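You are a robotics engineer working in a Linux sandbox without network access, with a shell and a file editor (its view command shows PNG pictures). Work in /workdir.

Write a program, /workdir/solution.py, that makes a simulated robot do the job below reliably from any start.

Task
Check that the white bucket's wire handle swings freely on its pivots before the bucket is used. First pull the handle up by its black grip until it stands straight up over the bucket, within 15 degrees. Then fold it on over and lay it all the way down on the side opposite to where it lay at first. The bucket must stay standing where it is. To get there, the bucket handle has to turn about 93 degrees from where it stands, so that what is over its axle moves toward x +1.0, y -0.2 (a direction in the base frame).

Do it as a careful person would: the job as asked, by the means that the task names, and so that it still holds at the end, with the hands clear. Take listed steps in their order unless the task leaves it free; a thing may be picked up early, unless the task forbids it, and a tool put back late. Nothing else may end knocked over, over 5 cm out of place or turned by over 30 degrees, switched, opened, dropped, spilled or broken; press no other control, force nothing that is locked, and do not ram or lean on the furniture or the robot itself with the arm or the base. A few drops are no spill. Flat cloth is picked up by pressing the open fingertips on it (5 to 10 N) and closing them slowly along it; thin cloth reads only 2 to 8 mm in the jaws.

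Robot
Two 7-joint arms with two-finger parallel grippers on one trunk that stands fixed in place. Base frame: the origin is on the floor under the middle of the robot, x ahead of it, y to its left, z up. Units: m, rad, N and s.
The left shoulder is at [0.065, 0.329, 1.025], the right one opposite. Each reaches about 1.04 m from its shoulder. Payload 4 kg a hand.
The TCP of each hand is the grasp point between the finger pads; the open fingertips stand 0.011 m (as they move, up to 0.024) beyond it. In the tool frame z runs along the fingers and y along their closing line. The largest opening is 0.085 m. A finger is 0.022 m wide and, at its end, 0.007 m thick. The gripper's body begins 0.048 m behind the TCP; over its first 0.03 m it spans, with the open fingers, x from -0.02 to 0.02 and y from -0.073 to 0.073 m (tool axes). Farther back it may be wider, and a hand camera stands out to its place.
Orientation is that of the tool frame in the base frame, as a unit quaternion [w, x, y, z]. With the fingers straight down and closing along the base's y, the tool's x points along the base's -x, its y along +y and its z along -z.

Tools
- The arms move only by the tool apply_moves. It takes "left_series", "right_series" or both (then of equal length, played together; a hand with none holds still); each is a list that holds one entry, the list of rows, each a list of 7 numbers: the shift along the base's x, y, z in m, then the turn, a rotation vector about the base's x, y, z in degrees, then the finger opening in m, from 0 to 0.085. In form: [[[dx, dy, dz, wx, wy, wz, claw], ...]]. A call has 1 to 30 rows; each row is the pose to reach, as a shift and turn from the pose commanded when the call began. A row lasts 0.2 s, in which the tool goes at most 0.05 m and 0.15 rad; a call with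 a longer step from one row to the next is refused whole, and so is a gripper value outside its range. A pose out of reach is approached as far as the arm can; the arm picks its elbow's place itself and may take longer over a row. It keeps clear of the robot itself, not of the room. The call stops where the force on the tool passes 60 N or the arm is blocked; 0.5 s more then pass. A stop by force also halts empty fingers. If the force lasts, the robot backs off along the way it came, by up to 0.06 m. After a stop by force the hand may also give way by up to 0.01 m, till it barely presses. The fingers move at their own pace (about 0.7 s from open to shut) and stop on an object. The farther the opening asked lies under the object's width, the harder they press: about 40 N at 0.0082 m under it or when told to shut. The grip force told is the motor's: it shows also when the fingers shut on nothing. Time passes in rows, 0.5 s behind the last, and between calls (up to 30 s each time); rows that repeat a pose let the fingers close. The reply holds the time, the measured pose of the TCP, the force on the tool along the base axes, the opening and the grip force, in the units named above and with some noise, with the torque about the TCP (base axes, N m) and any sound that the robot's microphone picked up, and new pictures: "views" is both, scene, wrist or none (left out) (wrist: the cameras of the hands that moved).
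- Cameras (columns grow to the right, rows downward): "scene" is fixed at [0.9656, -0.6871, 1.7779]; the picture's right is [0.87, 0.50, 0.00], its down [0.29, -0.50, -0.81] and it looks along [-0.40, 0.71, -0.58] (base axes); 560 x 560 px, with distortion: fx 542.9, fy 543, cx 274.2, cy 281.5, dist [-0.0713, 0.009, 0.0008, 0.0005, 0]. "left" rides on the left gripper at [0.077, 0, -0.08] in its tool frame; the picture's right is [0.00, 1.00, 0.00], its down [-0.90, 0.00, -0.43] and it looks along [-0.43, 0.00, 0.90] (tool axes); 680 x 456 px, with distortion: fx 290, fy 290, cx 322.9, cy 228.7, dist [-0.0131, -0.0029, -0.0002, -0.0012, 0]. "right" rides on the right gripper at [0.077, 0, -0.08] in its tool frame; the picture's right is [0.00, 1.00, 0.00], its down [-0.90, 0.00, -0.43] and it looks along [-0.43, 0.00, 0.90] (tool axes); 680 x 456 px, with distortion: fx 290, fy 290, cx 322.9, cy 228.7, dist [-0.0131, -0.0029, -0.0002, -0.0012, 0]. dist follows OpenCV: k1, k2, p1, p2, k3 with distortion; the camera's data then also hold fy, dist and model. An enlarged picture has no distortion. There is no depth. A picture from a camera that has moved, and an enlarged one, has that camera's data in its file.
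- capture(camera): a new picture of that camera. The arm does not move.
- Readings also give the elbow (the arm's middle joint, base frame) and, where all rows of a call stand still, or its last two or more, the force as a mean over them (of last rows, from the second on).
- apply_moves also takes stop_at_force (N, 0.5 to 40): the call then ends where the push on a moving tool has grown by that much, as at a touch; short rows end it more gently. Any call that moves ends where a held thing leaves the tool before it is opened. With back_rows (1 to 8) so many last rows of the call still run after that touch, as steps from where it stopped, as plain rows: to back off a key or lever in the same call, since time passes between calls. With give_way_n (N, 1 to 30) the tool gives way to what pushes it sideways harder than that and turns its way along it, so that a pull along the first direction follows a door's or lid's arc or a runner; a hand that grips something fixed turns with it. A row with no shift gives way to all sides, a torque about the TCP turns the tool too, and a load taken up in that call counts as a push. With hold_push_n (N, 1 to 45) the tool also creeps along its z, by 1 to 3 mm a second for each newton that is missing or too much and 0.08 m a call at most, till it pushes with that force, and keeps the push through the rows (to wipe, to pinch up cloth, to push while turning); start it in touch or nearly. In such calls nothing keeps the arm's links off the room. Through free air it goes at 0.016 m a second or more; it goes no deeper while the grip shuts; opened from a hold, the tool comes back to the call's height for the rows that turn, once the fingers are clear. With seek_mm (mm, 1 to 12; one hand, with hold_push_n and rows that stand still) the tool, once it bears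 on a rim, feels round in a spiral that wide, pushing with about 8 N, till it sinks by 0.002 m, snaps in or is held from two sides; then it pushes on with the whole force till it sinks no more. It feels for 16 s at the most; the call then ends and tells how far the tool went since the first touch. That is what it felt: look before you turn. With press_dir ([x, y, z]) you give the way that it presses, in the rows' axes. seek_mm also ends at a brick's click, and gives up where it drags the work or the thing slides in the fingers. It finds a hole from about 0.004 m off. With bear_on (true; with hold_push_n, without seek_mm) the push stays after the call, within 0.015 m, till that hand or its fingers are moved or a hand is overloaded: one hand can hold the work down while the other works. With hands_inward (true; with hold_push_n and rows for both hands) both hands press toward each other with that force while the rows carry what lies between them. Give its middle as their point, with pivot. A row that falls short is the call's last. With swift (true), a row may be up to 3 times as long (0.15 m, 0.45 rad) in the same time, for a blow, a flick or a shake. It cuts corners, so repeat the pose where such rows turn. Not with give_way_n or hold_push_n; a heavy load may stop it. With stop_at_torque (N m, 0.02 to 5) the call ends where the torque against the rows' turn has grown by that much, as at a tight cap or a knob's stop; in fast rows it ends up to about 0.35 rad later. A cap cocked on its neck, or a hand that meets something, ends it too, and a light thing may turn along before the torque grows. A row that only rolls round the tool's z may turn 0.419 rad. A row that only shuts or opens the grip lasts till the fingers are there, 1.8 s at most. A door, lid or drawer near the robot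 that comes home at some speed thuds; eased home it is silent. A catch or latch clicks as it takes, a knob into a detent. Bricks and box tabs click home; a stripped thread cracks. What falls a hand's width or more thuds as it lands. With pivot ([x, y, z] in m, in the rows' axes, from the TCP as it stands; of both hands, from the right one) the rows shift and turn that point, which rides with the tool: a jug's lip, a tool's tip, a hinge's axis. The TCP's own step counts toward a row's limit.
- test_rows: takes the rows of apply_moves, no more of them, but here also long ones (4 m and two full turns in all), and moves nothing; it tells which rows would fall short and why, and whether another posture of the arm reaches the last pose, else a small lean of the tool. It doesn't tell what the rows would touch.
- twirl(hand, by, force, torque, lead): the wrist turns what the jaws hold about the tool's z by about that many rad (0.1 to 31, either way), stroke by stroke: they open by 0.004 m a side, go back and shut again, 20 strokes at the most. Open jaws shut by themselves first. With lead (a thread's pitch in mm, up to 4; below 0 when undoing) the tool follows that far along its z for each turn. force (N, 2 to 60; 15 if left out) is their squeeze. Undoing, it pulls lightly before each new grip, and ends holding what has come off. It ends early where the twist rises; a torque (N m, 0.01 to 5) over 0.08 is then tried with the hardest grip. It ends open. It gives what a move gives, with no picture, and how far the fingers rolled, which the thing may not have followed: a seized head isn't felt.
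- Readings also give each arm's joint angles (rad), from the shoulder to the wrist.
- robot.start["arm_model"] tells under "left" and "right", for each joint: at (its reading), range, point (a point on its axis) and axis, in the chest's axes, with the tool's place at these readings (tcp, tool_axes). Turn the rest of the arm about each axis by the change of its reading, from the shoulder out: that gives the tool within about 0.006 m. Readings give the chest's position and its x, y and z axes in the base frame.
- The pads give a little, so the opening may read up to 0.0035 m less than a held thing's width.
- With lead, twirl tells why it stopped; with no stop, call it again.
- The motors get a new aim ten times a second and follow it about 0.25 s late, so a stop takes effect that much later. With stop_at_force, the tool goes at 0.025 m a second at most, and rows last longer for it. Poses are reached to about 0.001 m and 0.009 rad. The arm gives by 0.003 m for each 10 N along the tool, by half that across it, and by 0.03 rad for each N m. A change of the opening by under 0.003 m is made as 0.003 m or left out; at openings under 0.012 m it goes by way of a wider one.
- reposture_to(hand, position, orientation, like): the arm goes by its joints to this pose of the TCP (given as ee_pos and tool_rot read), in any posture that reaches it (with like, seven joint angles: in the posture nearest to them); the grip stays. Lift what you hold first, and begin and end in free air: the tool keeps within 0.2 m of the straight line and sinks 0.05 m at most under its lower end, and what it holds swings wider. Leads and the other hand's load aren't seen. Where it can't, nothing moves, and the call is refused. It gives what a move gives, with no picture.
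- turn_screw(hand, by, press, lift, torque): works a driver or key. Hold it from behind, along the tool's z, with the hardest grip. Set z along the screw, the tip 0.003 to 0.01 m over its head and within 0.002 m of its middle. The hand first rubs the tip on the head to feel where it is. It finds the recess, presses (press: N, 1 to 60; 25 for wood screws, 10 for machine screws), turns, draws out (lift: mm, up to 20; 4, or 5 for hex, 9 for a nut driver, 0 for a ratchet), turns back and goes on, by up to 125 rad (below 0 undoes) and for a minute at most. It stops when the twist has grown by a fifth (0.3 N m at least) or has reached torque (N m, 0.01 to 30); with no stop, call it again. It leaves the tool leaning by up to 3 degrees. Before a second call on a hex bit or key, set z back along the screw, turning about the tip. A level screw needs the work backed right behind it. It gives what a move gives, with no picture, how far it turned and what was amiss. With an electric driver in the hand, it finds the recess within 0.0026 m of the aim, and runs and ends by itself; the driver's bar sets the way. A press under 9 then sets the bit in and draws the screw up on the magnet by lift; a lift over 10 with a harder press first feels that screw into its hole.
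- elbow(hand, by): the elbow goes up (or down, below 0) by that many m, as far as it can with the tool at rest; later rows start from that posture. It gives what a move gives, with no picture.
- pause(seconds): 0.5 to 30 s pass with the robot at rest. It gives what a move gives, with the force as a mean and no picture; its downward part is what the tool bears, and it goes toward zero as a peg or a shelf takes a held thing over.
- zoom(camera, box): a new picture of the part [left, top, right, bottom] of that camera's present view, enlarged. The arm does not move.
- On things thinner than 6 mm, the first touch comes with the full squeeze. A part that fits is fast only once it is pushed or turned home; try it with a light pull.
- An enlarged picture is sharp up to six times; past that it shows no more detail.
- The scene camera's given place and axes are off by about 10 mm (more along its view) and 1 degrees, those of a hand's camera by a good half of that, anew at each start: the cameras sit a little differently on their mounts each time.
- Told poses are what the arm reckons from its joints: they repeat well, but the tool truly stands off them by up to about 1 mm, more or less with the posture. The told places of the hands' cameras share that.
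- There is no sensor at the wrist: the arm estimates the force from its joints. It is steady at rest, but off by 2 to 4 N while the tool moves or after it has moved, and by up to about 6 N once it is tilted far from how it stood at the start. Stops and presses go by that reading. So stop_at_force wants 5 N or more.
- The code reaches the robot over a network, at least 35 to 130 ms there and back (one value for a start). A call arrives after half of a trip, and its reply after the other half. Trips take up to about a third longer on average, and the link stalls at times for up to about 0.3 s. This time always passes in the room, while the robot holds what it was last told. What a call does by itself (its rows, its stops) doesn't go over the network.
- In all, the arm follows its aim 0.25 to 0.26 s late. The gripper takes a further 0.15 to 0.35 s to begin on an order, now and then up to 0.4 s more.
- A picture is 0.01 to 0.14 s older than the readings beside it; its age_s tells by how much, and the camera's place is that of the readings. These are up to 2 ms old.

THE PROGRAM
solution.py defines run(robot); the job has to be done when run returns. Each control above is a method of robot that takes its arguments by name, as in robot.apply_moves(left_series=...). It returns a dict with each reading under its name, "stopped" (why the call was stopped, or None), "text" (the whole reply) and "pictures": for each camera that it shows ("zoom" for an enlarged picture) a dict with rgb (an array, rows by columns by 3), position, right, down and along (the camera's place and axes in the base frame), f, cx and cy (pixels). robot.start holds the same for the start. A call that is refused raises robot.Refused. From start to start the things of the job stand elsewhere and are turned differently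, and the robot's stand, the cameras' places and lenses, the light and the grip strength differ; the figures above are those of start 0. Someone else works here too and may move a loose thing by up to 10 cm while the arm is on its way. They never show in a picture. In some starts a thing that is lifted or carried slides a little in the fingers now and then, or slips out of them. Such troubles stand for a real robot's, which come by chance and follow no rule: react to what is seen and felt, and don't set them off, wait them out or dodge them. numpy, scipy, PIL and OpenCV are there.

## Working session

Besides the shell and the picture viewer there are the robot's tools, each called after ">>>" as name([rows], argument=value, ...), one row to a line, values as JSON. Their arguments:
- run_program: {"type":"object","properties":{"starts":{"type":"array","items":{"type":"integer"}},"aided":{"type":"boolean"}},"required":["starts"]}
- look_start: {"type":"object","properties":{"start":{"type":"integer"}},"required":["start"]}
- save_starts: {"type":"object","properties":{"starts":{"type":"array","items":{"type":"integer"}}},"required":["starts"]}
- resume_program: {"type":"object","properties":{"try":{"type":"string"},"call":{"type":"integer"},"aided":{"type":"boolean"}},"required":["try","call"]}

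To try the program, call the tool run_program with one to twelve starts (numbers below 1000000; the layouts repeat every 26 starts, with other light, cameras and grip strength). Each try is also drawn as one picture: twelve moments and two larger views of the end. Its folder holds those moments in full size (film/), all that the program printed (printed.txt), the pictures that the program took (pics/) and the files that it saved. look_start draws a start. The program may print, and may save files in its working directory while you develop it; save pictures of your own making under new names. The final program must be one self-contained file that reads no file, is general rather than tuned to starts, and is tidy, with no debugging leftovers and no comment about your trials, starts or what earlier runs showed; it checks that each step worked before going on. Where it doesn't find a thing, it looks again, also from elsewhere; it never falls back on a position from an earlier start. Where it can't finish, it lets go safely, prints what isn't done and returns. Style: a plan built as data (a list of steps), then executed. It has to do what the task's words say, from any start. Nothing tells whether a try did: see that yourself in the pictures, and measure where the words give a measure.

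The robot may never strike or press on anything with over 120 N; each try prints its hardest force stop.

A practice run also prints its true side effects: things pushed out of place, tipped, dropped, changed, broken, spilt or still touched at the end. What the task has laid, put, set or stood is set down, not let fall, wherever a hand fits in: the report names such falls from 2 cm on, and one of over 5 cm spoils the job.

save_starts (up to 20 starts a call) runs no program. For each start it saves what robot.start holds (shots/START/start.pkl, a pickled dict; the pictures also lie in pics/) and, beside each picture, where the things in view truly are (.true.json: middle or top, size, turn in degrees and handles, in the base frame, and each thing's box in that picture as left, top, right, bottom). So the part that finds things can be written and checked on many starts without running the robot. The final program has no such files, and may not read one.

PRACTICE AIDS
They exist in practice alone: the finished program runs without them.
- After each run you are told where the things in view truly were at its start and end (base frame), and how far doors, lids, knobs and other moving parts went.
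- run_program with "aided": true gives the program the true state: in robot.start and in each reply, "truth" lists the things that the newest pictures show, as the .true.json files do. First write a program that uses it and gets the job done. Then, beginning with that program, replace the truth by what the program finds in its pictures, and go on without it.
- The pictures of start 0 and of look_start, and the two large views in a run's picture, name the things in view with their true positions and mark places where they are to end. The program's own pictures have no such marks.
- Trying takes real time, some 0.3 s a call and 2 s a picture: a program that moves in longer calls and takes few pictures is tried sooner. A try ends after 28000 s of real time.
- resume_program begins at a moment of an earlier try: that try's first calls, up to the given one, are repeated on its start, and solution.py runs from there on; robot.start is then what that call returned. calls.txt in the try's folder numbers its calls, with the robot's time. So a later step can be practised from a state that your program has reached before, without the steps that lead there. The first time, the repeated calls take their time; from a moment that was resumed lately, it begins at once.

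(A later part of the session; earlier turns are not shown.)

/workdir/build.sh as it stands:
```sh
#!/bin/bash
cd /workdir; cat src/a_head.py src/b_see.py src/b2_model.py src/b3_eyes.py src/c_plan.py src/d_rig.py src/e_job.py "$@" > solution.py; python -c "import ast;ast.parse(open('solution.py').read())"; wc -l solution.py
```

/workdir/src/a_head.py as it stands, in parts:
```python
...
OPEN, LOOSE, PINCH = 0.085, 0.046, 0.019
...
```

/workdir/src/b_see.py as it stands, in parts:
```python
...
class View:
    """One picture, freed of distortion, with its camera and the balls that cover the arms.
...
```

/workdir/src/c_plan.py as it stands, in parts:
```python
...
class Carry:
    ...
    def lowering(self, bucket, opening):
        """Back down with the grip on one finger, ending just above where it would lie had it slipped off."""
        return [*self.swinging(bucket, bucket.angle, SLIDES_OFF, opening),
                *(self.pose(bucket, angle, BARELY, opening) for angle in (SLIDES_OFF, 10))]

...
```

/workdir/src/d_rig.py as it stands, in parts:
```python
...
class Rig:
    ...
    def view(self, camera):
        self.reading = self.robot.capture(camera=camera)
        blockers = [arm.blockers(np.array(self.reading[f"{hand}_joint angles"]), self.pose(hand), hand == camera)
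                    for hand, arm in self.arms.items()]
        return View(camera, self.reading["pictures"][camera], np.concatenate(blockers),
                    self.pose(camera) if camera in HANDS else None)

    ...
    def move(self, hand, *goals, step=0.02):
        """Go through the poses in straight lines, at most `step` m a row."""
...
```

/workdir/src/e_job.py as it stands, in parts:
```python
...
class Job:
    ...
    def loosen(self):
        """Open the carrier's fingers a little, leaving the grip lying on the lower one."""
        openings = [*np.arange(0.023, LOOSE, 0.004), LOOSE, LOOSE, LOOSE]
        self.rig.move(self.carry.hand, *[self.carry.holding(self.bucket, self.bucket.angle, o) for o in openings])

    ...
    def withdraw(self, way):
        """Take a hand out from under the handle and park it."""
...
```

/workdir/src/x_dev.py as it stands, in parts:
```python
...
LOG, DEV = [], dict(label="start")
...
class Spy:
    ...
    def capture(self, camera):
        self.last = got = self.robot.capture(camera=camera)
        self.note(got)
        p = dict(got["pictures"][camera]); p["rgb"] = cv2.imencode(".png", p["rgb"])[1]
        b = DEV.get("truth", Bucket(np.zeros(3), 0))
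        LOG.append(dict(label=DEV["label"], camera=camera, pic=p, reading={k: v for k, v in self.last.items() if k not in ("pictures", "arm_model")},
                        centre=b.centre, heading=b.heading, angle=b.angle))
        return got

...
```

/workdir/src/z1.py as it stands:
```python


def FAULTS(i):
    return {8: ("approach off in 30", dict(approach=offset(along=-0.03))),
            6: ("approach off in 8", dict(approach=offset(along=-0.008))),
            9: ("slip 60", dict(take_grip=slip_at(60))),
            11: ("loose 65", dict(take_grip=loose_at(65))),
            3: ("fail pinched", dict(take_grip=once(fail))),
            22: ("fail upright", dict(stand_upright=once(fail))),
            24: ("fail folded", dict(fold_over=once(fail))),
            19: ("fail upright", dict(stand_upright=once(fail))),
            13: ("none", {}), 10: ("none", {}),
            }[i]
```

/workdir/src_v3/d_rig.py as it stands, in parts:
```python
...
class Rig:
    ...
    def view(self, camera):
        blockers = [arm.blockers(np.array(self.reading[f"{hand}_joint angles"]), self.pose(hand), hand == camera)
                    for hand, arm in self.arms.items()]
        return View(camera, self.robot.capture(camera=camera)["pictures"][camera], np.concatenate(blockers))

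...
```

>>> run_program(starts=[8,6,9,11,3,22,24,19,13,10], aided=true)

```text
start 8: the program crashed; ended at 2 s after 2 calls; force stops 0; side effects: none; picture: runs/023_start8/film.png
truly, at the start (base frame, m): bucket handle middle [0.619, -0.01, 1.138], turned to 93.0 degrees (shut 93.0, open -93.0); bucket middle [0.748, -0.04, 1.032], turned -103.0 degrees
truly, at the end (base frame, m): bucket handle middle [0.619, -0.01, 1.138], turned to 93.0 degrees (shut 93.0, open -93.0); bucket middle [0.748, -0.04, 1.032], turned -103.0 degrees
truly, parts that move: bucket handle turns from 93 (shut) to -93 (open) degrees: 93 at the start, 93 to 93 on the way, 93 at the end
FAULT approach off in 30
Traceback (most recent call last):
  File "solution.py", line 1135, in run
    _plain(robot)
    ~~~~~~^^^^^^^
  File "solution.py", line 1064, in run
    _run(Spy(robot))
    ~~~~^^^^^^^^^^^^
  File "solution.py", line 961, in run
    steps[0][1](job)
    ~~~~~~~~~~~^^^^^
  File "solution.py", line 1050, in step
    f(job)
    ~^^^^^
  File "solution.py", line 769, in learn_mounts
    self.eyes.calibrate(self.rig.view(hand))
                        ~~~~~~~~~~~~~^^^^^^
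  File "solution.py", line 674, in view
    blockers = [arm.blockers(np.array(self.reading[f"{hand}_joint angles"]), self.pose(hand), hand == camera)
                                      ~~~~~~~~~~~~^^^^^^^^^^^^^^^^^^^^^^^^
KeyError: 'left_joint angles'

start 6: the program crashed; ended at 2 s after 2 calls; force stops 0; side effects: none; picture: runs/023_start6/film.png
truly, at the start (base frame, m): bucket handle middle [0.749, 0.256, 1.138], turned to 93.0 degrees (shut 93.0, open -93.0); bucket middle [0.776, 0.126, 1.032], turned -168.0 degrees
truly, at the end (base frame, m): bucket handle middle [0.749, 0.256, 1.138], turned to 93.0 degrees (shut 93.0, open -93.0); bucket middle [0.776, 0.126, 1.032], turned -168.0 degrees
truly, parts that move: bucket handle turns from 93 (shut) to -93 (open) degrees: 93 at the start, 93 to 93 on the way, 93 at the end
FAULT approach off in 8
Traceback (most recent call last):
  File "solution.py", line 1135, in run
    _plain(robot)
    ~~~~~~^^^^^^^
  File "solution.py", line 1064, in run
    _run(Spy(robot))
    ~~~~^^^^^^^^^^^^
  File "solution.py", line 961, in run
    steps[0][1](job)
    ~~~~~~~~~~~^^^^^
  File "solution.py", line 1050, in step
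    f(job)
    ~^^^^^
  File "solution.py", line 769, in learn_mounts
    self.eyes.calibrate(self.rig.view(hand))
                        ~~~~~~~~~~~~~^^^^^^
  File "solution.py", line 674, in view
    blockers = [arm.blockers(np.array(self.reading[f"{hand}_joint angles"]), self.pose(hand), hand == camera)
                                      ~~~~~~~~~~~~^^^^^^^^^^^^^^^^^^^^^^^^
KeyError: 'left_joint angles'

start 9: the program crashed; ended at 2 s after 2 calls; force stops 0; side effects: none; picture: runs/023_start9/film.png
truly, at the start (base frame, m): bucket handle middle [0.609, 0.057, 1.138], turned to 93.0 degrees (shut 93.0, open -93.0); bucket middle [0.74, 0.038, 1.032], turned -98.0 degrees
truly, at the end (base frame, m): bucket handle middle [0.609, 0.057, 1.138], turned to 93.0 degrees (shut 93.0, open -93.0); bucket middle [0.74, 0.038, 1.032], turned -98.0 degrees
truly, parts that move: bucket handle turns from 93 (shut) to -93 (open) degrees: 93 at the start, 93 to 93 on the way, 93 at the end
FAULT slip 60
Traceback (most recent call last):
  File "solution.py", line 1135, in run
    _plain(robot)
    ~~~~~~^^^^^^^
  File "solution.py", line 1064, in run
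    _run(Spy(robot))
    ~~~~^^^^^^^^^^^^
  File "solution.py", line 961, in run
    steps[0][1](job)
    ~~~~~~~~~~~^^^^^
  File "solution.py", line 1050, in step
    f(job)
    ~^^^^^
  File "solution.py", line 769, in learn_mounts
    self.eyes.calibrate(self.rig.view(hand))
                        ~~~~~~~~~~~~~^^^^^^
  File "solution.py", line 674, in view
    blockers = [arm.blockers(np.array(self.reading[f"{hand}_joint angles"]), self.pose(hand), hand == camera)
                                      ~~~~~~~~~~~~^^^^^^^^^^^^^^^^^^^^^^^^
KeyError: 'left_joint angles'

start 11: the program crashed; ended at 2 s after 2 calls; force stops 0; side effects: none; picture: runs/023_start11/film.png
truly, at the start (base frame, m): bucket handle middle [0.567, 0.146, 1.138], turned to 93.0 degrees (shut 93.0, open -93.0); bucket middle [0.699, 0.137, 1.032], turned -94.0 degrees
truly, at the end (base frame, m): bucket handle middle [0.567, 0.146, 1.138], turned to 93.0 degrees (shut 93.0, open -93.0); bucket middle [0.699, 0.137, 1.032], turned -94.0 degrees
truly, parts that move: bucket handle turns from 93 (shut) to -93 (open) degrees: 93 at the start, 93 to 93 on the way, 93 at the end
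FAULT loose 65
Traceback (most recent call last):
  File "solution.py", line 1135, in run
    _plain(robot)
    ~~~~~~^^^^^^^
  File "solution.py", line 1064, in run
    _run(Spy(robot))
    ~~~~^^^^^^^^^^^^
  File "solution.py", line 961, in run
    steps[0][1](job)
    ~~~~~~~~~~~^^^^^
  File "solution.py", line 1050, in step
    f(job)
    ~^^^^^
  File "solution.py", line 769, in learn_mounts
    self.eyes.calibrate(self.rig.view(hand))
                        ~~~~~~~~~~~~~^^^^^^
  File "solution.py", line 674, in view
    blockers = [arm.blockers(np.array(self.reading[f"{hand}_joint angles"]), self.pose(hand), hand == camera)
                                      ~~~~~~~~~~~~^^^^^^^^^^^^^^^^^^^^^^^^
KeyError: 'left_joint angles'

start 3: the program crashed; ended at 2 s after 2 calls; force stops 0; side effects: none; picture: runs/023_start3/film.png
truly, at the start (base frame, m): bucket handle middle [0.541, 0.152, 1.138], turned to 93.0 degrees (shut 93.0, open -93.0); bucket middle [0.662, 0.098, 1.032], turned -114.0 degrees
truly, at the end (base frame, m): bucket handle middle [0.541, 0.152, 1.138], turned to 93.0 degrees (shut 93.0, open -93.0); bucket middle [0.662, 0.098, 1.032], turned -114.0 degrees
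truly, parts that move: bucket handle turns from 93 (shut) to -93 (open) degrees: 93 at the start, 93 to 93 on the way, 93 at the end
FAULT fail pinched
Traceback (most recent call last):
  File "solution.py", line 1135, in run
    _plain(robot)
    ~~~~~~^^^^^^^
  File "solution.py", line 1064, in run
    _run(Spy(robot))
    ~~~~^^^^^^^^^^^^
  File "solution.py", line 961, in run
    steps[0][1](job)
    ~~~~~~~~~~~^^^^^
  File "solution.py", line 1050, in step
    f(job)
    ~^^^^^
  File "solution.py", line 769, in learn_mounts
    self.eyes.calibrate(self.rig.view(hand))
                        ~~~~~~~~~~~~~^^^^^^
  File "solution.py", line 674, in view
    blockers = [arm.blockers(np.array(self.reading[f"{hand}_joint angles"]), self.pose(hand), hand == camera)
                                      ~~~~~~~~~~~~^^^^^^^^^^^^^^^^^^^^^^^^
KeyError: 'left_joint angles'

start 22: the program crashed; ended at 2 s after 2 calls; force stops 0; side effects: none; picture: runs/023_start22/film.png
truly, at the start (base frame, m): bucket handle middle [0.58, 0.05, 1.138], turned to 93.0 degrees (shut 93.0, open -93.0); bucket middle [0.712, 0.033, 1.032], turned -97.0 degrees
truly, at the end (base frame, m): bucket handle middle [0.58, 0.05, 1.138], turned to 93.0 degrees (shut 93.0, open -93.0); bucket middle [0.712, 0.033, 1.032], turned -97.0 degrees
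truly, parts that move: bucket handle turns from 93 (shut) to -93 (open) degrees: 93 at the start, 93 to 93 on the way, 93 at the end
FAULT fail upright
Traceback (most recent call last):
  File "solution.py", line 1135, in run
    _plain(robot)
    ~~~~~~^^^^^^^
  File "solution.py", line 1064, in run
    _run(Spy(robot))
    ~~~~^^^^^^^^^^^^
  File "solution.py", line 961, in run
    steps[0][1](job)
    ~~~~~~~~~~~^^^^^
  File "solution.py", line 1050, in step
    f(job)
    ~^^^^^
  File "solution.py", line 769, in learn_mounts
    self.eyes.calibrate(self.rig.view(hand))
                        ~~~~~~~~~~~~~^^^^^^
  File "solution.py", line 674, in view
    blockers = [arm.blockers(np.array(self.reading[f"{hand}_joint angles"]), self.pose(hand), hand == camera)
                                      ~~~~~~~~~~~~^^^^^^^^^^^^^^^^^^^^^^^^
KeyError: 'left_joint angles'

start 24: the program crashed; ended at 2 s after 2 calls; force stops 0; side effects: none; picture: runs/023_start24/film.png
truly, at the start (base frame, m): bucket handle middle [0.72, 0.135, 1.138], turned to 93.0 degrees (shut 93.0, open -93.0); bucket middle [0.758, 0.008, 1.032], turned -163.0 degrees
truly, at the end (base frame, m): bucket handle middle [0.72, 0.135, 1.138], turned to 93.0 degrees (shut 93.0, open -93.0); bucket middle [0.758, 0.008, 1.032], turned -163.0 degrees
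truly, parts that move: bucket handle turns from 93 (shut) to -93 (open) degrees: 93 at the start, 93 to 93 on the way, 93 at the end
FAULT fail folded
Traceback (most recent call last):
  File "solution.py", line 1135, in run
    _plain(robot)
    ~~~~~~^^^^^^^
  File "solution.py", line 1064, in run
    _run(Spy(robot))
    ~~~~^^^^^^^^^^^^
  File "solution.py", line 961, in run
    steps[0][1](job)
    ~~~~~~~~~~~^^^^^
  File "solution.py", line 1050, in step
    f(job)
    ~^^^^^
  File "solution.py", line 769, in learn_mounts
    self.eyes.calibrate(self.rig.view(hand))
                        ~~~~~~~~~~~~~^^^^^^
  File "solution.py", line 674, in view
    blockers = [arm.blockers(np.array(self.reading[f"{hand}_joint angles"]), self.pose(hand), hand == camera)
                                      ~~~~~~~~~~~~^^^^^^^^^^^^^^^^^^^^^^^^
KeyError: 'left_joint angles'

start 19: the program crashed; ended at 2 s after 2 calls; force stops 0; side effects: none; picture: runs/023_start19/film.png
truly, at the start (base frame, m): bucket handle middle [0.711, 0.307, 1.138], turned to 93.0 degrees (shut 93.0, open -93.0); bucket middle [0.726, 0.175, 1.032], turned -173.0 degrees
truly, at the end (base frame, m): bucket handle middle [0.711, 0.307, 1.138], turned to 93.0 degrees (shut 93.0, open -93.0); bucket middle [0.726, 0.175, 1.032], turned -173.0 degrees
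truly, parts that move: bucket handle turns from 93 (shut) to -93 (open) degrees: 93 at the start, 93 to 93 on the way, 93 at the end
FAULT fail upright
Traceback (most recent call last):
  File "solution.py", line 1135, in run
    _plain(robot)
    ~~~~~~^^^^^^^
  File "solution.py", line 1064, in run
    _run(Spy(robot))
    ~~~~^^^^^^^^^^^^
  File "solution.py", line 961, in run
    steps[0][1](job)
    ~~~~~~~~~~~^^^^^
  File "solution.py", line 1050, in step
    f(job)
    ~^^^^^
  File "solution.py", line 769, in learn_mounts
    self.eyes.calibrate(self.rig.view(hand))
                        ~~~~~~~~~~~~~^^^^^^
  File "solution.py", line 674, in view
    blockers = [arm.blockers(np.array(self.reading[f"{hand}_joint angles"]), self.pose(hand), hand == camera)
                                      ~~~~~~~~~~~~^^^^^^^^^^^^^^^^^^^^^^^^
KeyError: 'left_joint angles'

start 13: the program crashed; ended at 2 s after 2 calls; force stops 0; side effects: none; picture: runs/023_start13/film.png
truly, at the start (base frame, m): bucket handle middle [0.704, -0.134, 1.138], turned to 93.0 degrees (shut 93.0, open -93.0); bucket middle [0.72, -0.002, 1.032], turned -7.0 degrees
truly, at the end (base frame, m): bucket handle middle [0.704, -0.134, 1.138], turned to 93.0 degrees (shut 93.0, open -93.0); bucket middle [0.72, -0.002, 1.032], turned -7.0 degrees
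truly, parts that move: bucket handle turns from 93 (shut) to -93 (open) degrees: 93 at the start, 93 to 93 on the way, 93 at the end
FAULT none
Traceback (most recent call last):
  File "solution.py", line 1135, in run
    _plain(robot)
    ~~~~~~^^^^^^^
  File "solution.py", line 1064, in run
    _run(Spy(robot))
    ~~~~^^^^^^^^^^^^
  File "solution.py", line 961, in run
    steps[0][1](job)
    ~~~~~~~~~~~^^^^^
  File "solution.py", line 1050, in step
    f(job)
    ~^^^^^
  File "solution.py", line 769, in learn_mounts
    self.eyes.calibrate(self.rig.view(hand))
                        ~~~~~~~~~~~~~^^^^^^
  File "solution.py", line 674, in view
    blockers = [arm.blockers(np.array(self.reading[f"{hand}_joint angles"]), self.pose(hand), hand == camera)
                                      ~~~~~~~~~~~~^^^^^^^^^^^^^^^^^^^^^^^^
KeyError: 'left_joint angles'

start 10: the program crashed; ended at 2 s after 2 calls; force stops 0; side effects: none; picture: runs/023_start10/film.png
truly, at the start (base frame, m): bucket handle middle [0.682, -0.184, 1.138], turned to 93.0 degrees (shut 93.0, open -93.0); bucket middle [0.726, -0.059, 1.032], turned -20.0 degrees
truly, at the end (base frame, m): bucket handle middle [0.682, -0.184, 1.138], turned to 93.0 degrees (shut 93.0, open -93.0); bucket middle [0.726, -0.059, 1.032], turned -20.0 degrees
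truly, parts that move: bucket handle turns from 93 (shut) to -93 (open) degrees: 93 at the start, 93 to 93 on the way, 93 at the end
FAULT none
Traceback (most recent call last):
  File "solution.py", line 1135, in run
    _plain(robot)
    ~~~~~~^^^^^^^
  File "solution.py", line 1064, in run
    _run(Spy(robot))
    ~~~~^^^^^^^^^^^^
  File "solution.py", line 961, in run
    steps[0][1](job)
    ~~~~~~~~~~~^^^^^
  File "solution.py", line 1050, in step
    f(job)
    ~^^^^^
  File "solution.py", line 769, in learn_mounts
    self.eyes.calibrate(self.rig.view(hand))
                        ~~~~~~~~~~~~~^^^^^^
  File "solution.py", line 674, in view
    blockers = [arm.blockers(np.array(self.reading[f"{hand}_joint angles"]), self.pose(hand), hand == camera)
                                      ~~~~~~~~~~~~^^^^^^^^^^^^^^^^^^^^^^^^
KeyError: 'left_joint angles'
```

```bash
cd /workdir && python - <<'EOF'
def sub(path, old, new):
    s = open(path).read(); assert s.count(old) == 1, (path, old, s.count(old)); open(path, 'w').write(s.replace(old, new))
sub('src/d_rig.py','''        self.reading = self.robot.capture(camera=camera)
''','')
sub('src/d_rig.py','View(camera, self.reading["pictures"][camera], np','View(camera, self.robot.capture(camera=camera)["pictures"][camera], np')
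sub('src/x_dev.py','self.last = got = self.robot.capture','got = self.robot.capture')
EOF
./build.sh src/x_dev.py src/y_faults.py src/z1.py
```

```text
1147 solution.py
```

>>> run_program(starts=[8,13], aided=true)

```text
start 8: the program ran to its end; ended at 189 s after 76 calls; force stops 0; side effects: none; picture: runs/024_start8/film.png
truly, at the start (base frame, m): bucket handle middle [0.619, -0.01, 1.138], turned to 93.0 degrees (shut 93.0, open -93.0); bucket middle [0.748, -0.04, 1.032], turned -103.0 degrees
truly, at the end (base frame, m): bucket handle middle [0.888, -0.075, 1.138], turned to -93.0 degrees (shut 93.0, open -93.0); bucket middle [0.76, -0.04, 1.032], turned -105.0 degrees; vibrating plate middle [0.97, -0.36, 0.989], slid to 0.0 (shut -0.002, open 0.005)
truly, parts that move: bucket handle turns from 93 (shut) to -93 (open) degrees: 93 at the start, -93 to 93 on the way, -93 at the end; vibrating plate slides from -2 (shut) to 5 (open) mm: 0 at the start, 0 to 0 on the way, 0 at the end; vibration dial turns from 0 (shut) to 120 (open) degrees: 0 at the start, 0 to 0 on the way, 0 at the end; finishing drawer slides from 0 (shut) to 360 (open) mm: 0 at the start, 0 to 0 on the way, 0 at the end
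FAULT approach off in 30
survey   t36 err 0.0 2.9 -0.0 h-0.2 a -3/-3.0 moved 0 0 0 tilt 0 0.87 0.87 0.85 0.92 0.96
approach t70 err -1.0 0.2 -0.4 h-0.1 a -3/-3.0 moved 0 0 0 tilt 0  ['left', 0, 26, 1] ['right', -1, 48, 22]
take_gri t72 err -0.4 -0.0 -0.4 h-0.1 a -3/-3.0 moved 18 -4 0 tilt 0 0.89
Could not take the handle by its grip: the bucket has moved.
survey   t97 err 0.2 1.1 0.0 h-0.2 a -3/-3.0 moved 18 -4 0 tilt 0 0.90 0.91 0.89 0.90 0.97 ['left', 0, 26, 1] ['right', -1, 48, 22]
approach t123 err -0.5 -0.2 -0.3 h-0.2 a -3/-3.0 moved 18 -4 0 tilt 0  ['left', 0, 26, 1] ['right', -1, 48, 22]
take_gri t126 err -0.2 -0.3 -0.3 h-0.2 a -3/-3.0 moved 18 -4 0 tilt 0 0.89
take_gri t134 err -1.5 -0.5 -0.3 h-0.3 a 42/41.4 moved 19 -4 0 tilt 0 0.89
   pinch 90.0 0.0205 2.2
stand_up t145 err -0.4 0.6 -0.3 h-0.3 a 90/89.6 moved 14 -5 0 tilt 0 0.89
   STOP stopped in row 11 (left hand): the held thing left the tool; the comma
   pinch 158.0 0.0205 2.7
hand_ove t161 err -0.2 0.0 -0.3 h-0.6 a 158/158.6 moved 15 -6 0 tilt 0 0.82
hand_ove t168 err -1.5 -2.1 -0.3 h1.3 a 158/153.1 moved 14 -1 0 tilt 0 0.89
   angle 153.0 0.88
lay_down t189 err -0.7 -0.0 -0.3 h2.1 a 183/183.0 moved 12 0 0 tilt 0 0.86
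   angle 183.0 0.94
The handle lies on the other side.

start 13: the program ran to its end; ended at 124 s after 54 calls; force stops 0; side effects: none; picture: runs/024_start13/film.png
truly, at the start (base frame, m): bucket handle middle [0.704, -0.134, 1.138], turned to 93.0 degrees (shut 93.0, open -93.0); bucket middle [0.72, -0.002, 1.032], turned -7.0 degrees
truly, at the end (base frame, m): bucket handle middle [0.734, 0.126, 1.138], turned to -93.0 degrees (shut 93.0, open -93.0); bucket middle [0.721, -0.006, 1.032], turned -6.0 degrees
truly, parts that move: bucket handle turns from 93 (shut) to -93 (open) degrees: 93 at the start, -93 to 93 on the way, -93 at the end; vibrator switch turns from 0 (shut) to 50 (open) degrees: -0 at the start, -0 to -0 on the way, -0 at the end; vibrating plate slides from -2 (shut) to 5 (open) mm: 0 at the start, 0 to 0 on the way, 0 at the end; vibration dial turns from 0 (shut) to 120 (open) degrees: 0 at the start, 0 to 0 on the way, 0 at the end; finishing drawer slides from 0 (shut) to 360 (open) mm: 0 at the start, 0 to 0 on the way, 0 at the end
FAULT none
survey   t28 err -0.2 -0.2 0.5 h0.0 a -3/-3.0 moved 0 0 0 tilt 0 0.78 0.78 0.87 0.87 1.00
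approach t58 err -0.4 -0.5 -0.2 h0.1 a -3/-3.0 moved 0 0 0 tilt 0  ['right', -15, 26, -1] ['left', 1, 48, 35]
take_gri t61 err -0.2 -0.8 -0.2 h0.1 a -3/-3.0 moved 0 0 0 tilt 0 0.87
take_gri t70 err -0.2 -0.7 -0.2 h0.3 a 42/41.8 moved 0 0 0 tilt 0 0.91
   pinch 90.0 0.0205 4.5
stand_up t81 err -0.2 -0.5 -0.2 h0.3 a 90/90.1 moved -1 -3 0 tilt 0 0.91
   pinch 158.0 0.0205 3.8
hand_ove t96 err -1.0 -0.4 -0.2 h-0.2 a 158/158.0 moved 0 -2 0 tilt 0 0.81
hand_ove t103 err -1.1 -1.7 -0.2 h-0.8 a 158/152.3 moved 1 -3 0 tilt 0 0.75
   angle 152.5 0.98
lay_down t123 err -0.3 -0.5 -0.2 h-1.0 a 183/183.0 moved 1 -4 0 tilt 0 0.87
   angle 182.0 0.93
The handle lies on the other side.
```

>>> run_program(starts=[6,9,11,3,22,24,19,10], aided=true)

```text
start 6: the program ran to its end; ended at 178 s after 75 calls; force stops 0; side effects: none; picture: runs/025_start6/film.png
truly, at the start (base frame, m): bucket handle middle [0.749, 0.256, 1.138], turned to 93.0 degrees (shut 93.0, open -93.0); bucket middle [0.776, 0.126, 1.032], turned -168.0 degrees
truly, at the end (base frame, m): bucket handle middle [0.804, 0.001, 1.138], turned to -93.0 degrees (shut 93.0, open -93.0); bucket middle [0.779, 0.131, 1.032], turned -169.0 degrees
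truly, parts that move: bucket handle turns from 93 (shut) to -93 (open) degrees: 93 at the start, -93 to 93 on the way, -93 at the end; mould drawer slides from 0 (shut) to 360 (open) mm: 0 at the start, 0 to 0 on the way, 0 at the end
FAULT approach off in 8
survey   t31 err -0.4 1.7 0.6 h-0.1 a -3/-3.0 moved 0 0 0 tilt 0 0.86 0.86 0.88 0.87 1.00
approach t60 err -0.2 0.9 -0.4 h-0.3 a -3/-3.0 moved 0 0 0 tilt 0  ['left', 15, 26, 1] ['right', -1, 48, 35]
take_gri t62 err -0.1 1.2 -0.4 h-0.3 a -3/-3.0 moved 0 0 0 tilt 0 0.91
Could not take the handle by its grip: the bucket has moved.
survey   t89 err -0.6 1.7 1.1 h-0.1 a -3/-3.0 moved 0 0 0 tilt 0 0.88 0.89 0.81 0.81 0.95 ['left', 15, 26, 1] ['right', -1, 48, 35]
approach t116 err -0.4 0.7 -0.2 h-0.3 a -3/-3.0 moved 0 0 0 tilt 0  ['left', 15, 26, 1] ['right', -1, 48, 35]
take_gri t119 err -0.4 0.6 -0.2 h-0.3 a -3/-3.0 moved 0 0 0 tilt 0 0.91
take_gri t127 err -0.3 0.6 -0.2 h-0.2 a 42/41.8 moved 0 0 0 tilt 0 0.90
   pinch 90.0 0.0203 3.7
stand_up t138 err -0.6 1.3 -0.2 h-0.2 a 90/89.8 moved -1 3 0 tilt 0 0.86
   pinch 158.0 0.0203 3.1
hand_ove t152 err -0.2 0.8 -0.2 h-0.8 a 158/158.6 moved 0 3 0 tilt 0 0.83
hand_ove t158 err -0.1 1.0 -0.2 h0.4 a 158/152.5 moved 3 5 0 tilt 0 0.86
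   angle 152.0 0.96
lay_down t178 err 0.1 1.2 -0.2 h0.9 a 183/183.0 moved 3 5 0 tilt 0 0.84
   angle 183.0 0.87
The handle lies on the other side.

start 9: the program ran to its end; ended at 132 s after 60 calls; force stops 0; side effects: none; picture: runs/025_start9/film.png
truly, at the start (base frame, m): bucket handle middle [0.609, 0.057, 1.138], turned to 93.0 degrees (shut 93.0, open -93.0); bucket middle [0.74, 0.038, 1.032], turned -98.0 degrees
truly, at the end (base frame, m): bucket handle middle [0.86, 0.02, 1.138], turned to -93.0 degrees (shut 93.0, open -93.0); bucket middle [0.729, 0.041, 1.032], turned -99.0 degrees; vibrating plate middle [0.97, -0.31, 0.989], slid to 0.0 (shut -0.002, open 0.005); vibrator switch middle [0.875, -0.32, 0.929], turned to -0.0 degrees (shut 0.0, open 50.0)
truly, parts that move: bucket handle turns from 93 (shut) to -93 (open) degrees: 93 at the start, -93 to 93 on the way, -93 at the end; vibrating plate slides from -2 (shut) to 5 (open) mm: 0 at the start, 0 to 0 on the way, 0 at the end; vibrator switch turns from 0 (shut) to 50 (open) degrees: -0 at the start, -0 to -0 on the way, -0 at the end; vibration dial turns from 0 (shut) to 120 (open) degrees: 0 at the start, 0 to 0 on the way, 0 at the end
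FAULT slip 60
survey   t32 err -0.6 1.7 0.7 h0.3 a -3/-3.0 moved 0 0 0 tilt 0 0.93 0.93 0.90 0.89 0.98
approach t62 err -0.7 0.0 -0.1 h-0.0 a -3/-3.0 moved 0 0 0 tilt 0  ['left', 15, 26, 1] ['right', -1, 55, 35]
take_gri t65 err -0.6 -0.4 -0.1 h-0.0 a -3/-3.0 moved 0 0 0 tilt 0 0.87
take_gri t73 err -0.3 -0.2 -0.1 h-0.4 a 42/41.6 moved 0 0 0 tilt 0 0.88
   pinch 60 0.0204 3.4
   pinch 90 0.0204 3.8
   pinch 90.0 0.0204 3.8
stand_up t93 err -1.2 -0.1 -2.1 h-0.4 a 90/91.0 moved -8 1 2 tilt 0 0.85
   STOP stopped in row 15 (left hand): the held thing left the tool; the comma
   STOP stopped in row 5 (left hand): the held thing left the tool; the comman
   pinch 158.0 0.0204 3.2
hand_ove t107 err -1.0 -0.4 -0.1 h-0.7 a 158/158.5 moved -9 1 0 tilt 0 0.82
hand_ove t113 err -0.7 -1.2 -0.1 h-0.2 a 158/150.3 moved -9 3 0 tilt 0 0.84
   angle 150.5 0.96
lay_down t132 err -0.7 0.0 -0.1 h0.7 a 183/183.0 moved -11 3 0 tilt 0 0.89
   angle 183.0 0.70
The handle lies on the other side.

start 11: the program ran to its end; ended at 219 s after 87 calls; force stops 0; side effects: none; picture: runs/025_start11/film.png
truly, at the start (base frame, m): bucket handle middle [0.567, 0.146, 1.138], turned to 93.0 degrees (shut 93.0, open -93.0); bucket middle [0.699, 0.137, 1.032], turned -94.0 degrees
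truly, at the end (base frame, m): bucket handle middle [0.824, 0.142, 1.138], turned to -93.0 degrees (shut 93.0, open -93.0); bucket middle [0.691, 0.132, 1.032], turned -86.0 degrees
truly, parts that move: bucket handle turns from 93 (shut) to -93 (open) degrees: 93 at the start, -93 to 93 on the way, -93 at the end
FAULT loose 65
survey   t30 err -0.3 0.7 1.0 h-0.0 a -3/-3.0 moved 0 0 0 tilt 0 0.93 0.93 0.89 0.85 0.86
approach t66 err 0.0 -0.7 0.3 h-0.4 a -3/-3.0 moved 0 0 0 tilt 0  ['left', 15, 26, 1] ['right', -1, 55, 35]
take_gri t69 err -0.2 -0.6 0.3 h-0.4 a -3/-3.0 moved 0 0 0 tilt 0 0.93
take_gri t77 err -0.1 -0.7 0.3 h-0.2 a 42/41.5 moved 0 0 0 tilt 0 0.91
   pinch 65 0.0205 4.4
Could not take the handle by its grip: (injected loose).
survey   t127 err 2.5 -0.7 -1.6 h-0.2 a -3/-3.0 moved -7 -1 0 tilt 0 0.95 0.95 0.88 0.88 1.00 ['left', 15, 26, 1] ['right', -1, 55, 35]
approach t157 err -0.1 -1.0 -0.1 h-0.4 a -3/-3.0 moved -7 -1 0 tilt 0  ['right', 15, 26, -1] ['left', 1, 55, 22]
take_gri t160 err -0.5 -1.2 -0.1 h-0.4 a -3/-3.0 moved -7 -1 0 tilt 0 0.84
take_gri t168 err -0.2 -1.0 -0.1 h-0.2 a 42/42.1 moved -7 -1 0 tilt 0 0.87
   pinch 90.0 0.0205 4.1
stand_up t179 err -0.1 -1.3 -0.1 h-0.2 a 90/89.5 moved -9 -1 0 tilt 0 0.90
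   pinch 158.0 0.0205 3.7
hand_ove t194 err -0.9 -0.1 -0.1 h-1.0 a 158/159.7 moved -4 -1 0 tilt 0 0.87
hand_ove t200 err -0.7 -0.5 -0.1 h-1.2 a 158/151.0 moved -5 -3 0 tilt 0 0.91
   angle 151.0 0.92
lay_down t219 err 0.4 -0.9 -0.1 h-2.4 a 183/183.0 moved -8 -5 0 tilt 0 0.85
   angle 183.0 0.84
The handle lies on the other side.

start 3: the program ran to its end; ended at 202 s after 85 calls; force stops 0; side effects: none; picture: runs/025_start3/film.png
truly, at the start (base frame, m): bucket handle middle [0.541, 0.152, 1.138], turned to 93.0 degrees (shut 93.0, open -93.0); bucket middle [0.662, 0.098, 1.032], turned -114.0 degrees
truly, at the end (base frame, m): bucket handle middle [0.729, 0.016, 1.138], turned to -93.0 degrees (shut 93.0, open -93.0); bucket middle [0.629, 0.103, 1.032], turned -131.0 degrees
truly, parts that move: bucket handle turns from 93 (shut) to -93 (open) degrees: 93 at the start, -93 to 93 on the way, -93 at the end; vibrator switch turns from 0 (shut) to 50 (open) degrees: -0 at the start, -0 to -0 on the way, -0 at the end; vibrating plate slides from -2 (shut) to 5 (open) mm: 0 at the start, 0 to 0 on the way, 0 at the end
FAULT fail pinched
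survey   t33 err 1.4 1.9 0.1 h0.4 a -3/-3.0 moved 0 0 0 tilt 0 0.92 0.91 0.89 0.89 0.95
approach t60 err 0.2 0.3 -1.0 h0.3 a -3/-3.0 moved 0 0 0 tilt 0  ['left', -42, 26, 1] ['right', -1, 48, 35]
take_gri t63 err -0.2 0.4 -1.0 h0.3 a -3/-3.0 moved 0 0 0 tilt 0 0.87
take_gri t71 err 0.0 0.3 -1.0 h0.4 a 42/41.7 moved 0 0 0 tilt 0 0.87
Could not take the handle by its grip: (injected).
   pinch 42.0 0.0208 3.9
survey   t112 err 2.1 0.1 -1.3 h0.4 a -3/-3.0 moved -33 4 0 tilt 0 0.87 0.88 0.85 0.88 0.94 ['left', -42, 26, 1] ['right', -1, 48, 35]
approach t142 err 0.2 0.0 -1.1 h0.2 a -3/-3.0 moved -33 4 0 tilt 0  ['left', -30, 26, 1] ['right', -1, 48, 35]
take_gri t144 err 0.2 0.1 -1.1 h0.2 a -3/-3.0 moved -33 4 0 tilt 0 0.84
take_gri t152 err -0.1 0.1 -1.1 h0.2 a 42/41.6 moved -33 4 0 tilt 0 0.85
   pinch 90.0 0.0205 3.0
stand_up t163 err 0.3 0.5 -1.1 h0.2 a 90/89.8 moved -35 5 0 tilt 0 0.88
   pinch 158.0 0.0205 3.1
hand_ove t177 err 0.3 0.3 -1.1 h0.4 a 158/158.7 moved -33 2 0 tilt 0 0.80
hand_ove t183 err 0.7 -0.4 -1.1 h1.4 a 158/153.4 moved -33 5 0 tilt 0 0.70
   angle 154.0 0.94
lay_down t202 err -0.4 0.4 -1.1 h1.9 a 183/183.0 moved -33 5 0 tilt 0 0.90
   angle 183.0 0.73
The handle lies on the other side.

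start 22: the program ran to its end; ended at 214 s after 91 calls; force stops 0; side effects: none; picture: runs/025_start22/film.png
truly, at the start (base frame, m): bucket handle middle [0.58, 0.05, 1.138], turned to 93.0 degrees (shut 93.0, open -93.0); bucket middle [0.712, 0.033, 1.032], turned -97.0 degrees
truly, at the end (base frame, m): bucket handle middle [0.839, 0.051, 1.138], turned to -93.0 degrees (shut 93.0, open -93.0); bucket middle [0.708, 0.033, 1.032], turned -82.0 degrees
truly, parts that move: bucket handle turns from 93 (shut) to -93 (open) degrees: 93 at the start, -93 to 93 on the way, -93 at the end
FAULT fail upright
survey   t33 err -0.2 2.5 1.0 h0.1 a -3/-3.0 moved 0 0 0 tilt 0 0.83 0.82 0.83 0.82 1.00
approach t63 err 1.0 1.4 0.5 h-0.5 a -3/-3.0 moved 0 0 0 tilt 0  ['left', 15, 26, 1] ['right', -1, 55, 35]
take_gri t66 err 1.4 1.1 0.5 h-0.5 a -3/-3.0 moved 0 0 0 tilt 0 0.59
take_gri t74 err 1.1 1.3 0.5 h-0.2 a 42/41.1 moved 0 0 0 tilt 0 0.88
   pinch 90.0 0.0199 2.7
stand_up t84 err 2.0 1.4 0.5 h-0.2 a 90/88.4 moved -1 -1 0 tilt 0 0.81
Could not stand the handle upright: (injected).
   pinch 42.0 0.0204 2.8
survey   t125 err 0.3 1.6 0.9 h0.0 a -3/-3.0 moved -1 7 0 tilt 0 0.82 0.81 0.82 0.87 1.00 ['left', 15, 26, 1] ['right', -1, 55, 35]
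approach t152 err 0.1 -0.2 0.2 h-0.0 a -3/-3.0 moved -1 7 0 tilt 0  ['right', 0, 26, -1] ['left', 1, 48, 22]
take_gri t155 err -0.2 -0.6 0.2 h-0.0 a -3/-3.0 moved -1 7 0 tilt 0 0.86
take_gri t163 err -0.0 -0.6 0.2 h-0.1 a 42/41.7 moved -1 7 0 tilt 0 0.88
   pinch 90.0 0.0204 3.8
stand_up t174 err -1.0 -0.3 0.2 h-0.1 a 90/89.4 moved -2 7 0 tilt 0 0.86
   STOP stopped in row 17 (right hand): the held thing left the tool; the comm
   pinch 158.0 0.0204 3.6
hand_ove t189 err -1.3 -0.4 0.2 h-0.3 a 158/158.7 moved -1 7 0 tilt 0 0.69
hand_ove t195 err -0.0 -0.2 0.2 h-1.9 a 158/153.1 moved -3 1 0 tilt 0 0.72
   angle 152.5 0.79
lay_down t214 err -0.3 -1.0 0.2 h-2.8 a 183/183.0 moved -4 0 0 tilt 0 0.74
   angle 182.0 0.84
The handle lies on the other side.

start 24: the program ran to its end; ended at 216 s after 92 calls; force stops 0; side effects: none; picture: runs/025_start24/film.png
truly, at the start (base frame, m): bucket handle middle [0.72, 0.135, 1.138], turned to 93.0 degrees (shut 93.0, open -93.0); bucket middle [0.758, 0.008, 1.032], turned -163.0 degrees
truly, at the end (base frame, m): bucket handle middle [0.803, -0.11, 1.138], turned to -93.0 degrees (shut 93.0, open -93.0); bucket middle [0.758, 0.015, 1.032], turned -160.0 degrees
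truly, parts that move: bucket handle turns from 93 (shut) to -93 (open) degrees: 93 at the start, -93 to 93 on the way, -93 at the end; vibrator switch turns from 0 (shut) to 50 (open) degrees: -0 at the start, -0 to -0 on the way, -0 at the end; vibrating plate slides from -2 (shut) to 5 (open) mm: 0 at the start, 0 to 0 on the way, 0 at the end; finishing drawer slides from 0 (shut) to 360 (open) mm: 0 at the start, 0 to 0 on the way, 0 at the end; vibration dial turns from 0 (shut) to 120 (open) degrees: 0 at the start, 0 to 0 on the way, 0 at the end
FAULT fail folded
survey   t29 err -0.2 0.2 0.4 h-0.1 a -3/-3.0 moved 0 0 0 tilt 0 0.82 0.81 0.81 0.80 0.97
approach t59 err -0.9 -0.3 -0.3 h-0.6 a -3/-3.0 moved 0 0 0 tilt 0  ['left', 15, 26, 1] ['right', -1, 48, 35]
take_gri t62 err -1.0 -0.2 -0.3 h-0.6 a -3/-3.0 moved 0 0 0 tilt 0 0.79
take_gri t70 err -0.3 -0.2 -0.3 h-0.5 a 42/41.8 moved 0 0 0 tilt 0 0.80
   pinch 90.0 0.0204 3.4
stand_up t80 err -0.9 -0.4 -0.3 h-0.5 a 90/90.1 moved -1 3 0 tilt 0 0.77
   pinch 158.0 0.0204 3.3
Could not fold the handle over: (injected).
   pinch 42.0 0.0204 3.2
survey   t130 err 0.0 -0.2 0.5 h-0.3 a -3/-3.0 moved -2 6 0 tilt 0 0.85 0.85 0.81 0.86 0.93 ['left', 15, 26, 1] ['right', -1, 48, 35]
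approach t154 err -1.0 -0.5 -0.2 h-0.7 a -3/-3.0 moved -2 6 0 tilt 0  ['left', 15, 26, 1] ['right', -1, 48, 35]
take_gri t156 err -0.7 -0.6 -0.2 h-0.7 a -3/-3.0 moved -2 6 0 tilt 0 0.78
take_gri t164 err -0.3 -0.8 -0.2 h-0.5 a 42/41.8 moved -2 6 0 tilt 0 0.83
   pinch 90.0 0.0204 3.0
stand_up t175 err -0.3 -0.6 -0.2 h-0.5 a 90/89.7 moved -3 8 0 tilt 0 0.80
   pinch 158.0 0.0204 4.4
hand_ove t191 err -0.9 -0.3 -0.2 h-0.4 a 158/159.2 moved -1 4 0 tilt 0 0.79
hand_ove t197 err -1.3 -0.5 -0.2 h0.7 a 158/152.4 moved 1 6 0 tilt 0 0.85
   angle 152.5 0.92
lay_down t216 err -0.4 -0.6 -0.2 h1.1 a 183/183.0 moved 0 7 0 tilt 0 0.82
   angle 183.0 0.87
The handle lies on the other side.

start 19: the program ran to its end; ended at 213 s after 90 calls; force stops 0; side effects: none; picture: runs/025_start19/film.png
truly, at the start (base frame, m): bucket handle middle [0.711, 0.307, 1.138], turned to 93.0 degrees (shut 93.0, open -93.0); bucket middle [0.726, 0.175, 1.032], turned -173.0 degrees
truly, at the end (base frame, m): bucket handle middle [0.759, 0.064, 1.138], turned to -93.0 degrees (shut 93.0, open -93.0); bucket middle [0.731, 0.194, 1.032], turned -168.0 degrees
truly, parts that move: bucket handle turns from 93 (shut) to -93 (open) degrees: 93 at the start, -93 to 93 on the way, -93 at the end
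FAULT fail upright
survey   t27 err -0.2 0.3 -0.3 h-0.1 a -3/-3.0 moved 0 0 0 tilt 0 0.83 0.83 0.89 0.88 1.00
approach t60 err -0.6 0.4 -0.6 h-0.3 a -3/-3.0 moved 0 0 0 tilt 0  ['left', 30, 26, 1] ['right', -1, 48, 50]
take_gri t63 err -0.7 0.8 -0.6 h-0.3 a -3/-3.0 moved 0 0 0 tilt 0 0.89
take_gri t71 err -0.8 0.8 -0.6 h-0.5 a 42/41.8 moved 0 0 0 tilt 0 0.89
   pinch 90.0 0.0205 2.9
stand_up t82 err -1.2 1.1 -0.6 h-0.5 a 90/89.6 moved 0 3 0 tilt 0 0.86
Could not stand the handle upright: (injected).
   pinch 42.0 0.0205 2.8
survey   t123 err 0.8 1.7 -1.0 h-0.1 a -3/-3.0 moved 4 14 0 tilt 0 0.90 0.89 0.83 0.85 1.00 ['left', 30, 26, 1] ['right', -1, 48, 50]
approach t150 err -0.2 0.7 -0.3 h-0.2 a -3/-3.0 moved 4 14 0 tilt 0  ['left', 15, 26, 1] ['right', -1, 48, 50]
take_gri t153 err -0.4 1.0 -0.3 h-0.2 a -3/-3.0 moved 4 14 0 tilt 0 0.91
take_gri t161 err 0.1 0.7 -0.3 h-0.3 a 42/41.8 moved 4 14 0 tilt 0 0.92
   pinch 90.0 0.0205 4.3
stand_up t173 err -0.5 0.7 -0.3 h-0.3 a 90/89.3 moved 3 16 0 tilt 0 0.90
   pinch 158.0 0.0205 4.3
hand_ove t186 err -0.8 0.8 -0.3 h0.5 a 158/158.3 moved 4 18 0 tilt 0 0.80
hand_ove t193 err -0.0 0.9 -0.3 h0.5 a 158/152.9 moved 5 19 0 tilt 0 0.84
   angle 152.5 0.97
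lay_down t213 err -0.2 1.0 -0.3 h1.0 a 183/183.0 moved 5 19 0 tilt 0 0.86
   angle 182.0 0.86
The handle lies on the other side.

start 10: the program ran to its end; ended at 125 s after 55 calls; force stops 0; side effects: none; picture: runs/025_start10/film.png
truly, at the start (base frame, m): bucket handle middle [0.682, -0.184, 1.138], turned to 93.0 degrees (shut 93.0, open -93.0); bucket middle [0.726, -0.059, 1.032], turned -20.0 degrees
truly, at the end (base frame, m): bucket handle middle [0.771, 0.063, 1.138], turned to -93.0 degrees (shut 93.0, open -93.0); bucket middle [0.729, -0.062, 1.032], turned -19.0 degrees
truly, parts that move: bucket handle turns from 93 (shut) to -93 (open) degrees: 93 at the start, -93 to 93 on the way, -93 at the end; vibrating plate slides from -2 (shut) to 5 (open) mm: 0 at the start, 0 to 0 on the way, 0 at the end; finishing drawer slides from 0 (shut) to 360 (open) mm: 0 at the start, 0 to 0 on the way, 0 at the end
FAULT none
survey   t34 err 1.7 1.2 -0.2 h-0.2 a -3/-3.0 moved 0 0 0 tilt 0 0.87 0.87 0.88 0.87 0.72
approach t62 err 0.0 -0.6 0.3 h0.2 a -3/-3.0 moved 0 0 0 tilt 0  ['right', 0, 26, -1] ['left', 1, 48, 35]
take_gri t64 err 0.1 -0.7 0.3 h0.2 a -3/-3.0 moved 0 0 0 tilt 0 0.91
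take_gri t72 err 0.4 -0.8 0.3 h-0.0 a 42/42.5 moved 0 0 0 tilt 0 0.85
   pinch 90.0 0.0204 4.4
stand_up t83 err -0.3 -0.6 0.3 h-0.0 a 90/90.0 moved 0 -2 0 tilt 0 0.90
   STOP stopped in row 18 (right hand): the held thing left the tool; the comm
   pinch 158.0 0.02 3.9
hand_ove t99 err -0.5 -1.6 0.3 h0.4 a 158/158.4 moved 0 1 0 tilt 0 0.82
hand_ove t105 err -0.6 -1.5 0.3 h-0.6 a 158/153.0 moved 2 -2 0 tilt 0 0.83
   angle 153.0 0.95
lay_down t125 err 0.1 -0.7 0.3 h-0.7 a 183/183.0 moved 3 -3 0 tilt 0 0.86
   angle 183.0 0.91
The handle lies on the other side.
```

```bash
cd /workdir && cat > src/z1.py <<'EOF'


def trace(job):
    hand = job.carry.hand
    def show(what):
        job.rig.view(hand); T = DEV["truth"]
        print(what, "angle %.1f moved %.0f %.0f %.0f heading %.1f" % (T.angle, *(1000 * (T.centre - DEV["first"].centre)), T.heading))
    DEV["label"] = "trace"
    show("pinched")
    job.loosen(); show("loose")
    way = job.carry.lowering(job.bucket, LOOSE)
    for i in (3, 6, len(way) - 3, len(way) - 2, len(way) - 1):
        job.rig.move(hand, *way[DEV.get("i", 0):i + 1], step=0.005); DEV["i"] = i + 1; show(f"low {i}")
    job.withdraw(job.carry); show("out")
    job.laid_over = True


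def FAULTS(i):
    return "trace", dict(take_grip=trace)
EOF
./build.sh src/x_dev.py src/y_faults.py src/z1.py
```

```text
1153 solution.py
```

>>> run_program(starts=[3,22], aided=true)

```text
start 3: the program ran to its end; ended at 95 s after 45 calls; force stops 0; side effects: none; picture: runs/026_start3/film.png
truly, at the start (base frame, m): bucket handle middle [0.541, 0.152, 1.138], turned to 93.0 degrees (shut 93.0, open -93.0); bucket middle [0.662, 0.098, 1.032], turned -114.0 degrees
truly, at the end (base frame, m): bucket handle middle [0.525, 0.177, 1.138], turned to 93.0 degrees (shut 93.0, open -93.0); bucket middle [0.63, 0.097, 1.032], turned -127.0 degrees
truly, parts that move: bucket handle turns from 93 (shut) to -93 (open) degrees: 93 at the start, 48.3 to 93 on the way, 93 at the end
FAULT trace
survey   t33 err 1.6 1.9 -0.2 h0.4 a -3/-3.0 moved 0 0 0 tilt 0 0.92 0.91 0.88 0.90 0.96
approach t61 err 0.1 0.6 -1.4 h0.4 a -3/-3.0 moved 0 0 0 tilt 0  ['left', -42, 26, 1] ['right', -1, 48, 35]
take_gri t64 err -0.3 0.7 -1.4 h0.4 a -3/-3.0 moved 0 0 0 tilt 0 0.88
take_gri t72 err -0.2 0.6 -1.4 h0.3 a 42/41.6 moved 0 0 0 tilt 0 0.86
pinched angle 41.6 moved -2 1 0 heading 156.3
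loose angle 41.7 moved -4 2 0 heading 156.7
low 3 angle 34.2 moved -4 2 0 heading 156.6
low 6 angle 26.6 moved -5 2 0 heading 156.4
low 9 angle 19.7 moved -5 2 0 heading 156.4
low 10 angle 19.6 moved -7 3 0 heading 155.1
low 11 angle 14.4 moved -11 6 1 heading 155.1
out angle -3.0 moved -32 -1 0 heading 142.8
The handle lies on the other side, but went over before it was seen to stand upright.

start 22: the program ran to its end; ended at 98 s after 45 calls; force stops 0; side effects: none; picture: runs/026_start22/film.png
truly, at the start (base frame, m): bucket handle middle [0.58, 0.05, 1.138], turned to 93.0 degrees (shut 93.0, open -93.0); bucket middle [0.712, 0.033, 1.032], turned -97.0 degrees
truly, at the end (base frame, m): bucket handle middle [0.569, 0.041, 1.138], turned to 93.0 degrees (shut 93.0, open -93.0); bucket middle [0.701, 0.034, 1.032], turned -93.0 degrees
truly, parts that move: bucket handle turns from 93 (shut) to -93 (open) degrees: 93 at the start, 48.5 to 93 on the way, 93 at the end
FAULT trace
survey   t33 err -0.3 2.3 1.0 h0.0 a -3/-3.0 moved 0 0 0 tilt 0 0.83 0.82 0.82 0.82 1.00
approach t65 err 0.9 1.4 1.1 h-0.5 a -3/-3.0 moved 0 0 0 tilt 0  ['left', 15, 26, 1] ['right', -1, 55, 35]
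take_gri t68 err 1.5 1.1 1.1 h-0.5 a -3/-3.0 moved 0 0 0 tilt 0 0.72
take_gri t75 err 1.3 1.1 1.1 h-0.2 a 42/41.1 moved 0 0 0 tilt 0 0.84
pinched angle 41.4 moved -1 0 0 heading 172.7
loose angle 41.4 moved -2 0 0 heading 172.6
low 3 angle 34.2 moved -2 0 0 heading 172.9
low 6 angle 26.8 moved -2 0 0 heading 172.9
low 9 angle 19.3 moved -2 0 0 heading 172.9
low 10 angle 19.5 moved -5 1 0 heading 173.3
low 11 angle 14.6 moved -10 1 1 heading 173.1
out angle -3.0 moved -11 1 0 heading 177.2
The handle lies on the other side, but went over before it was seen to stand upright.
```

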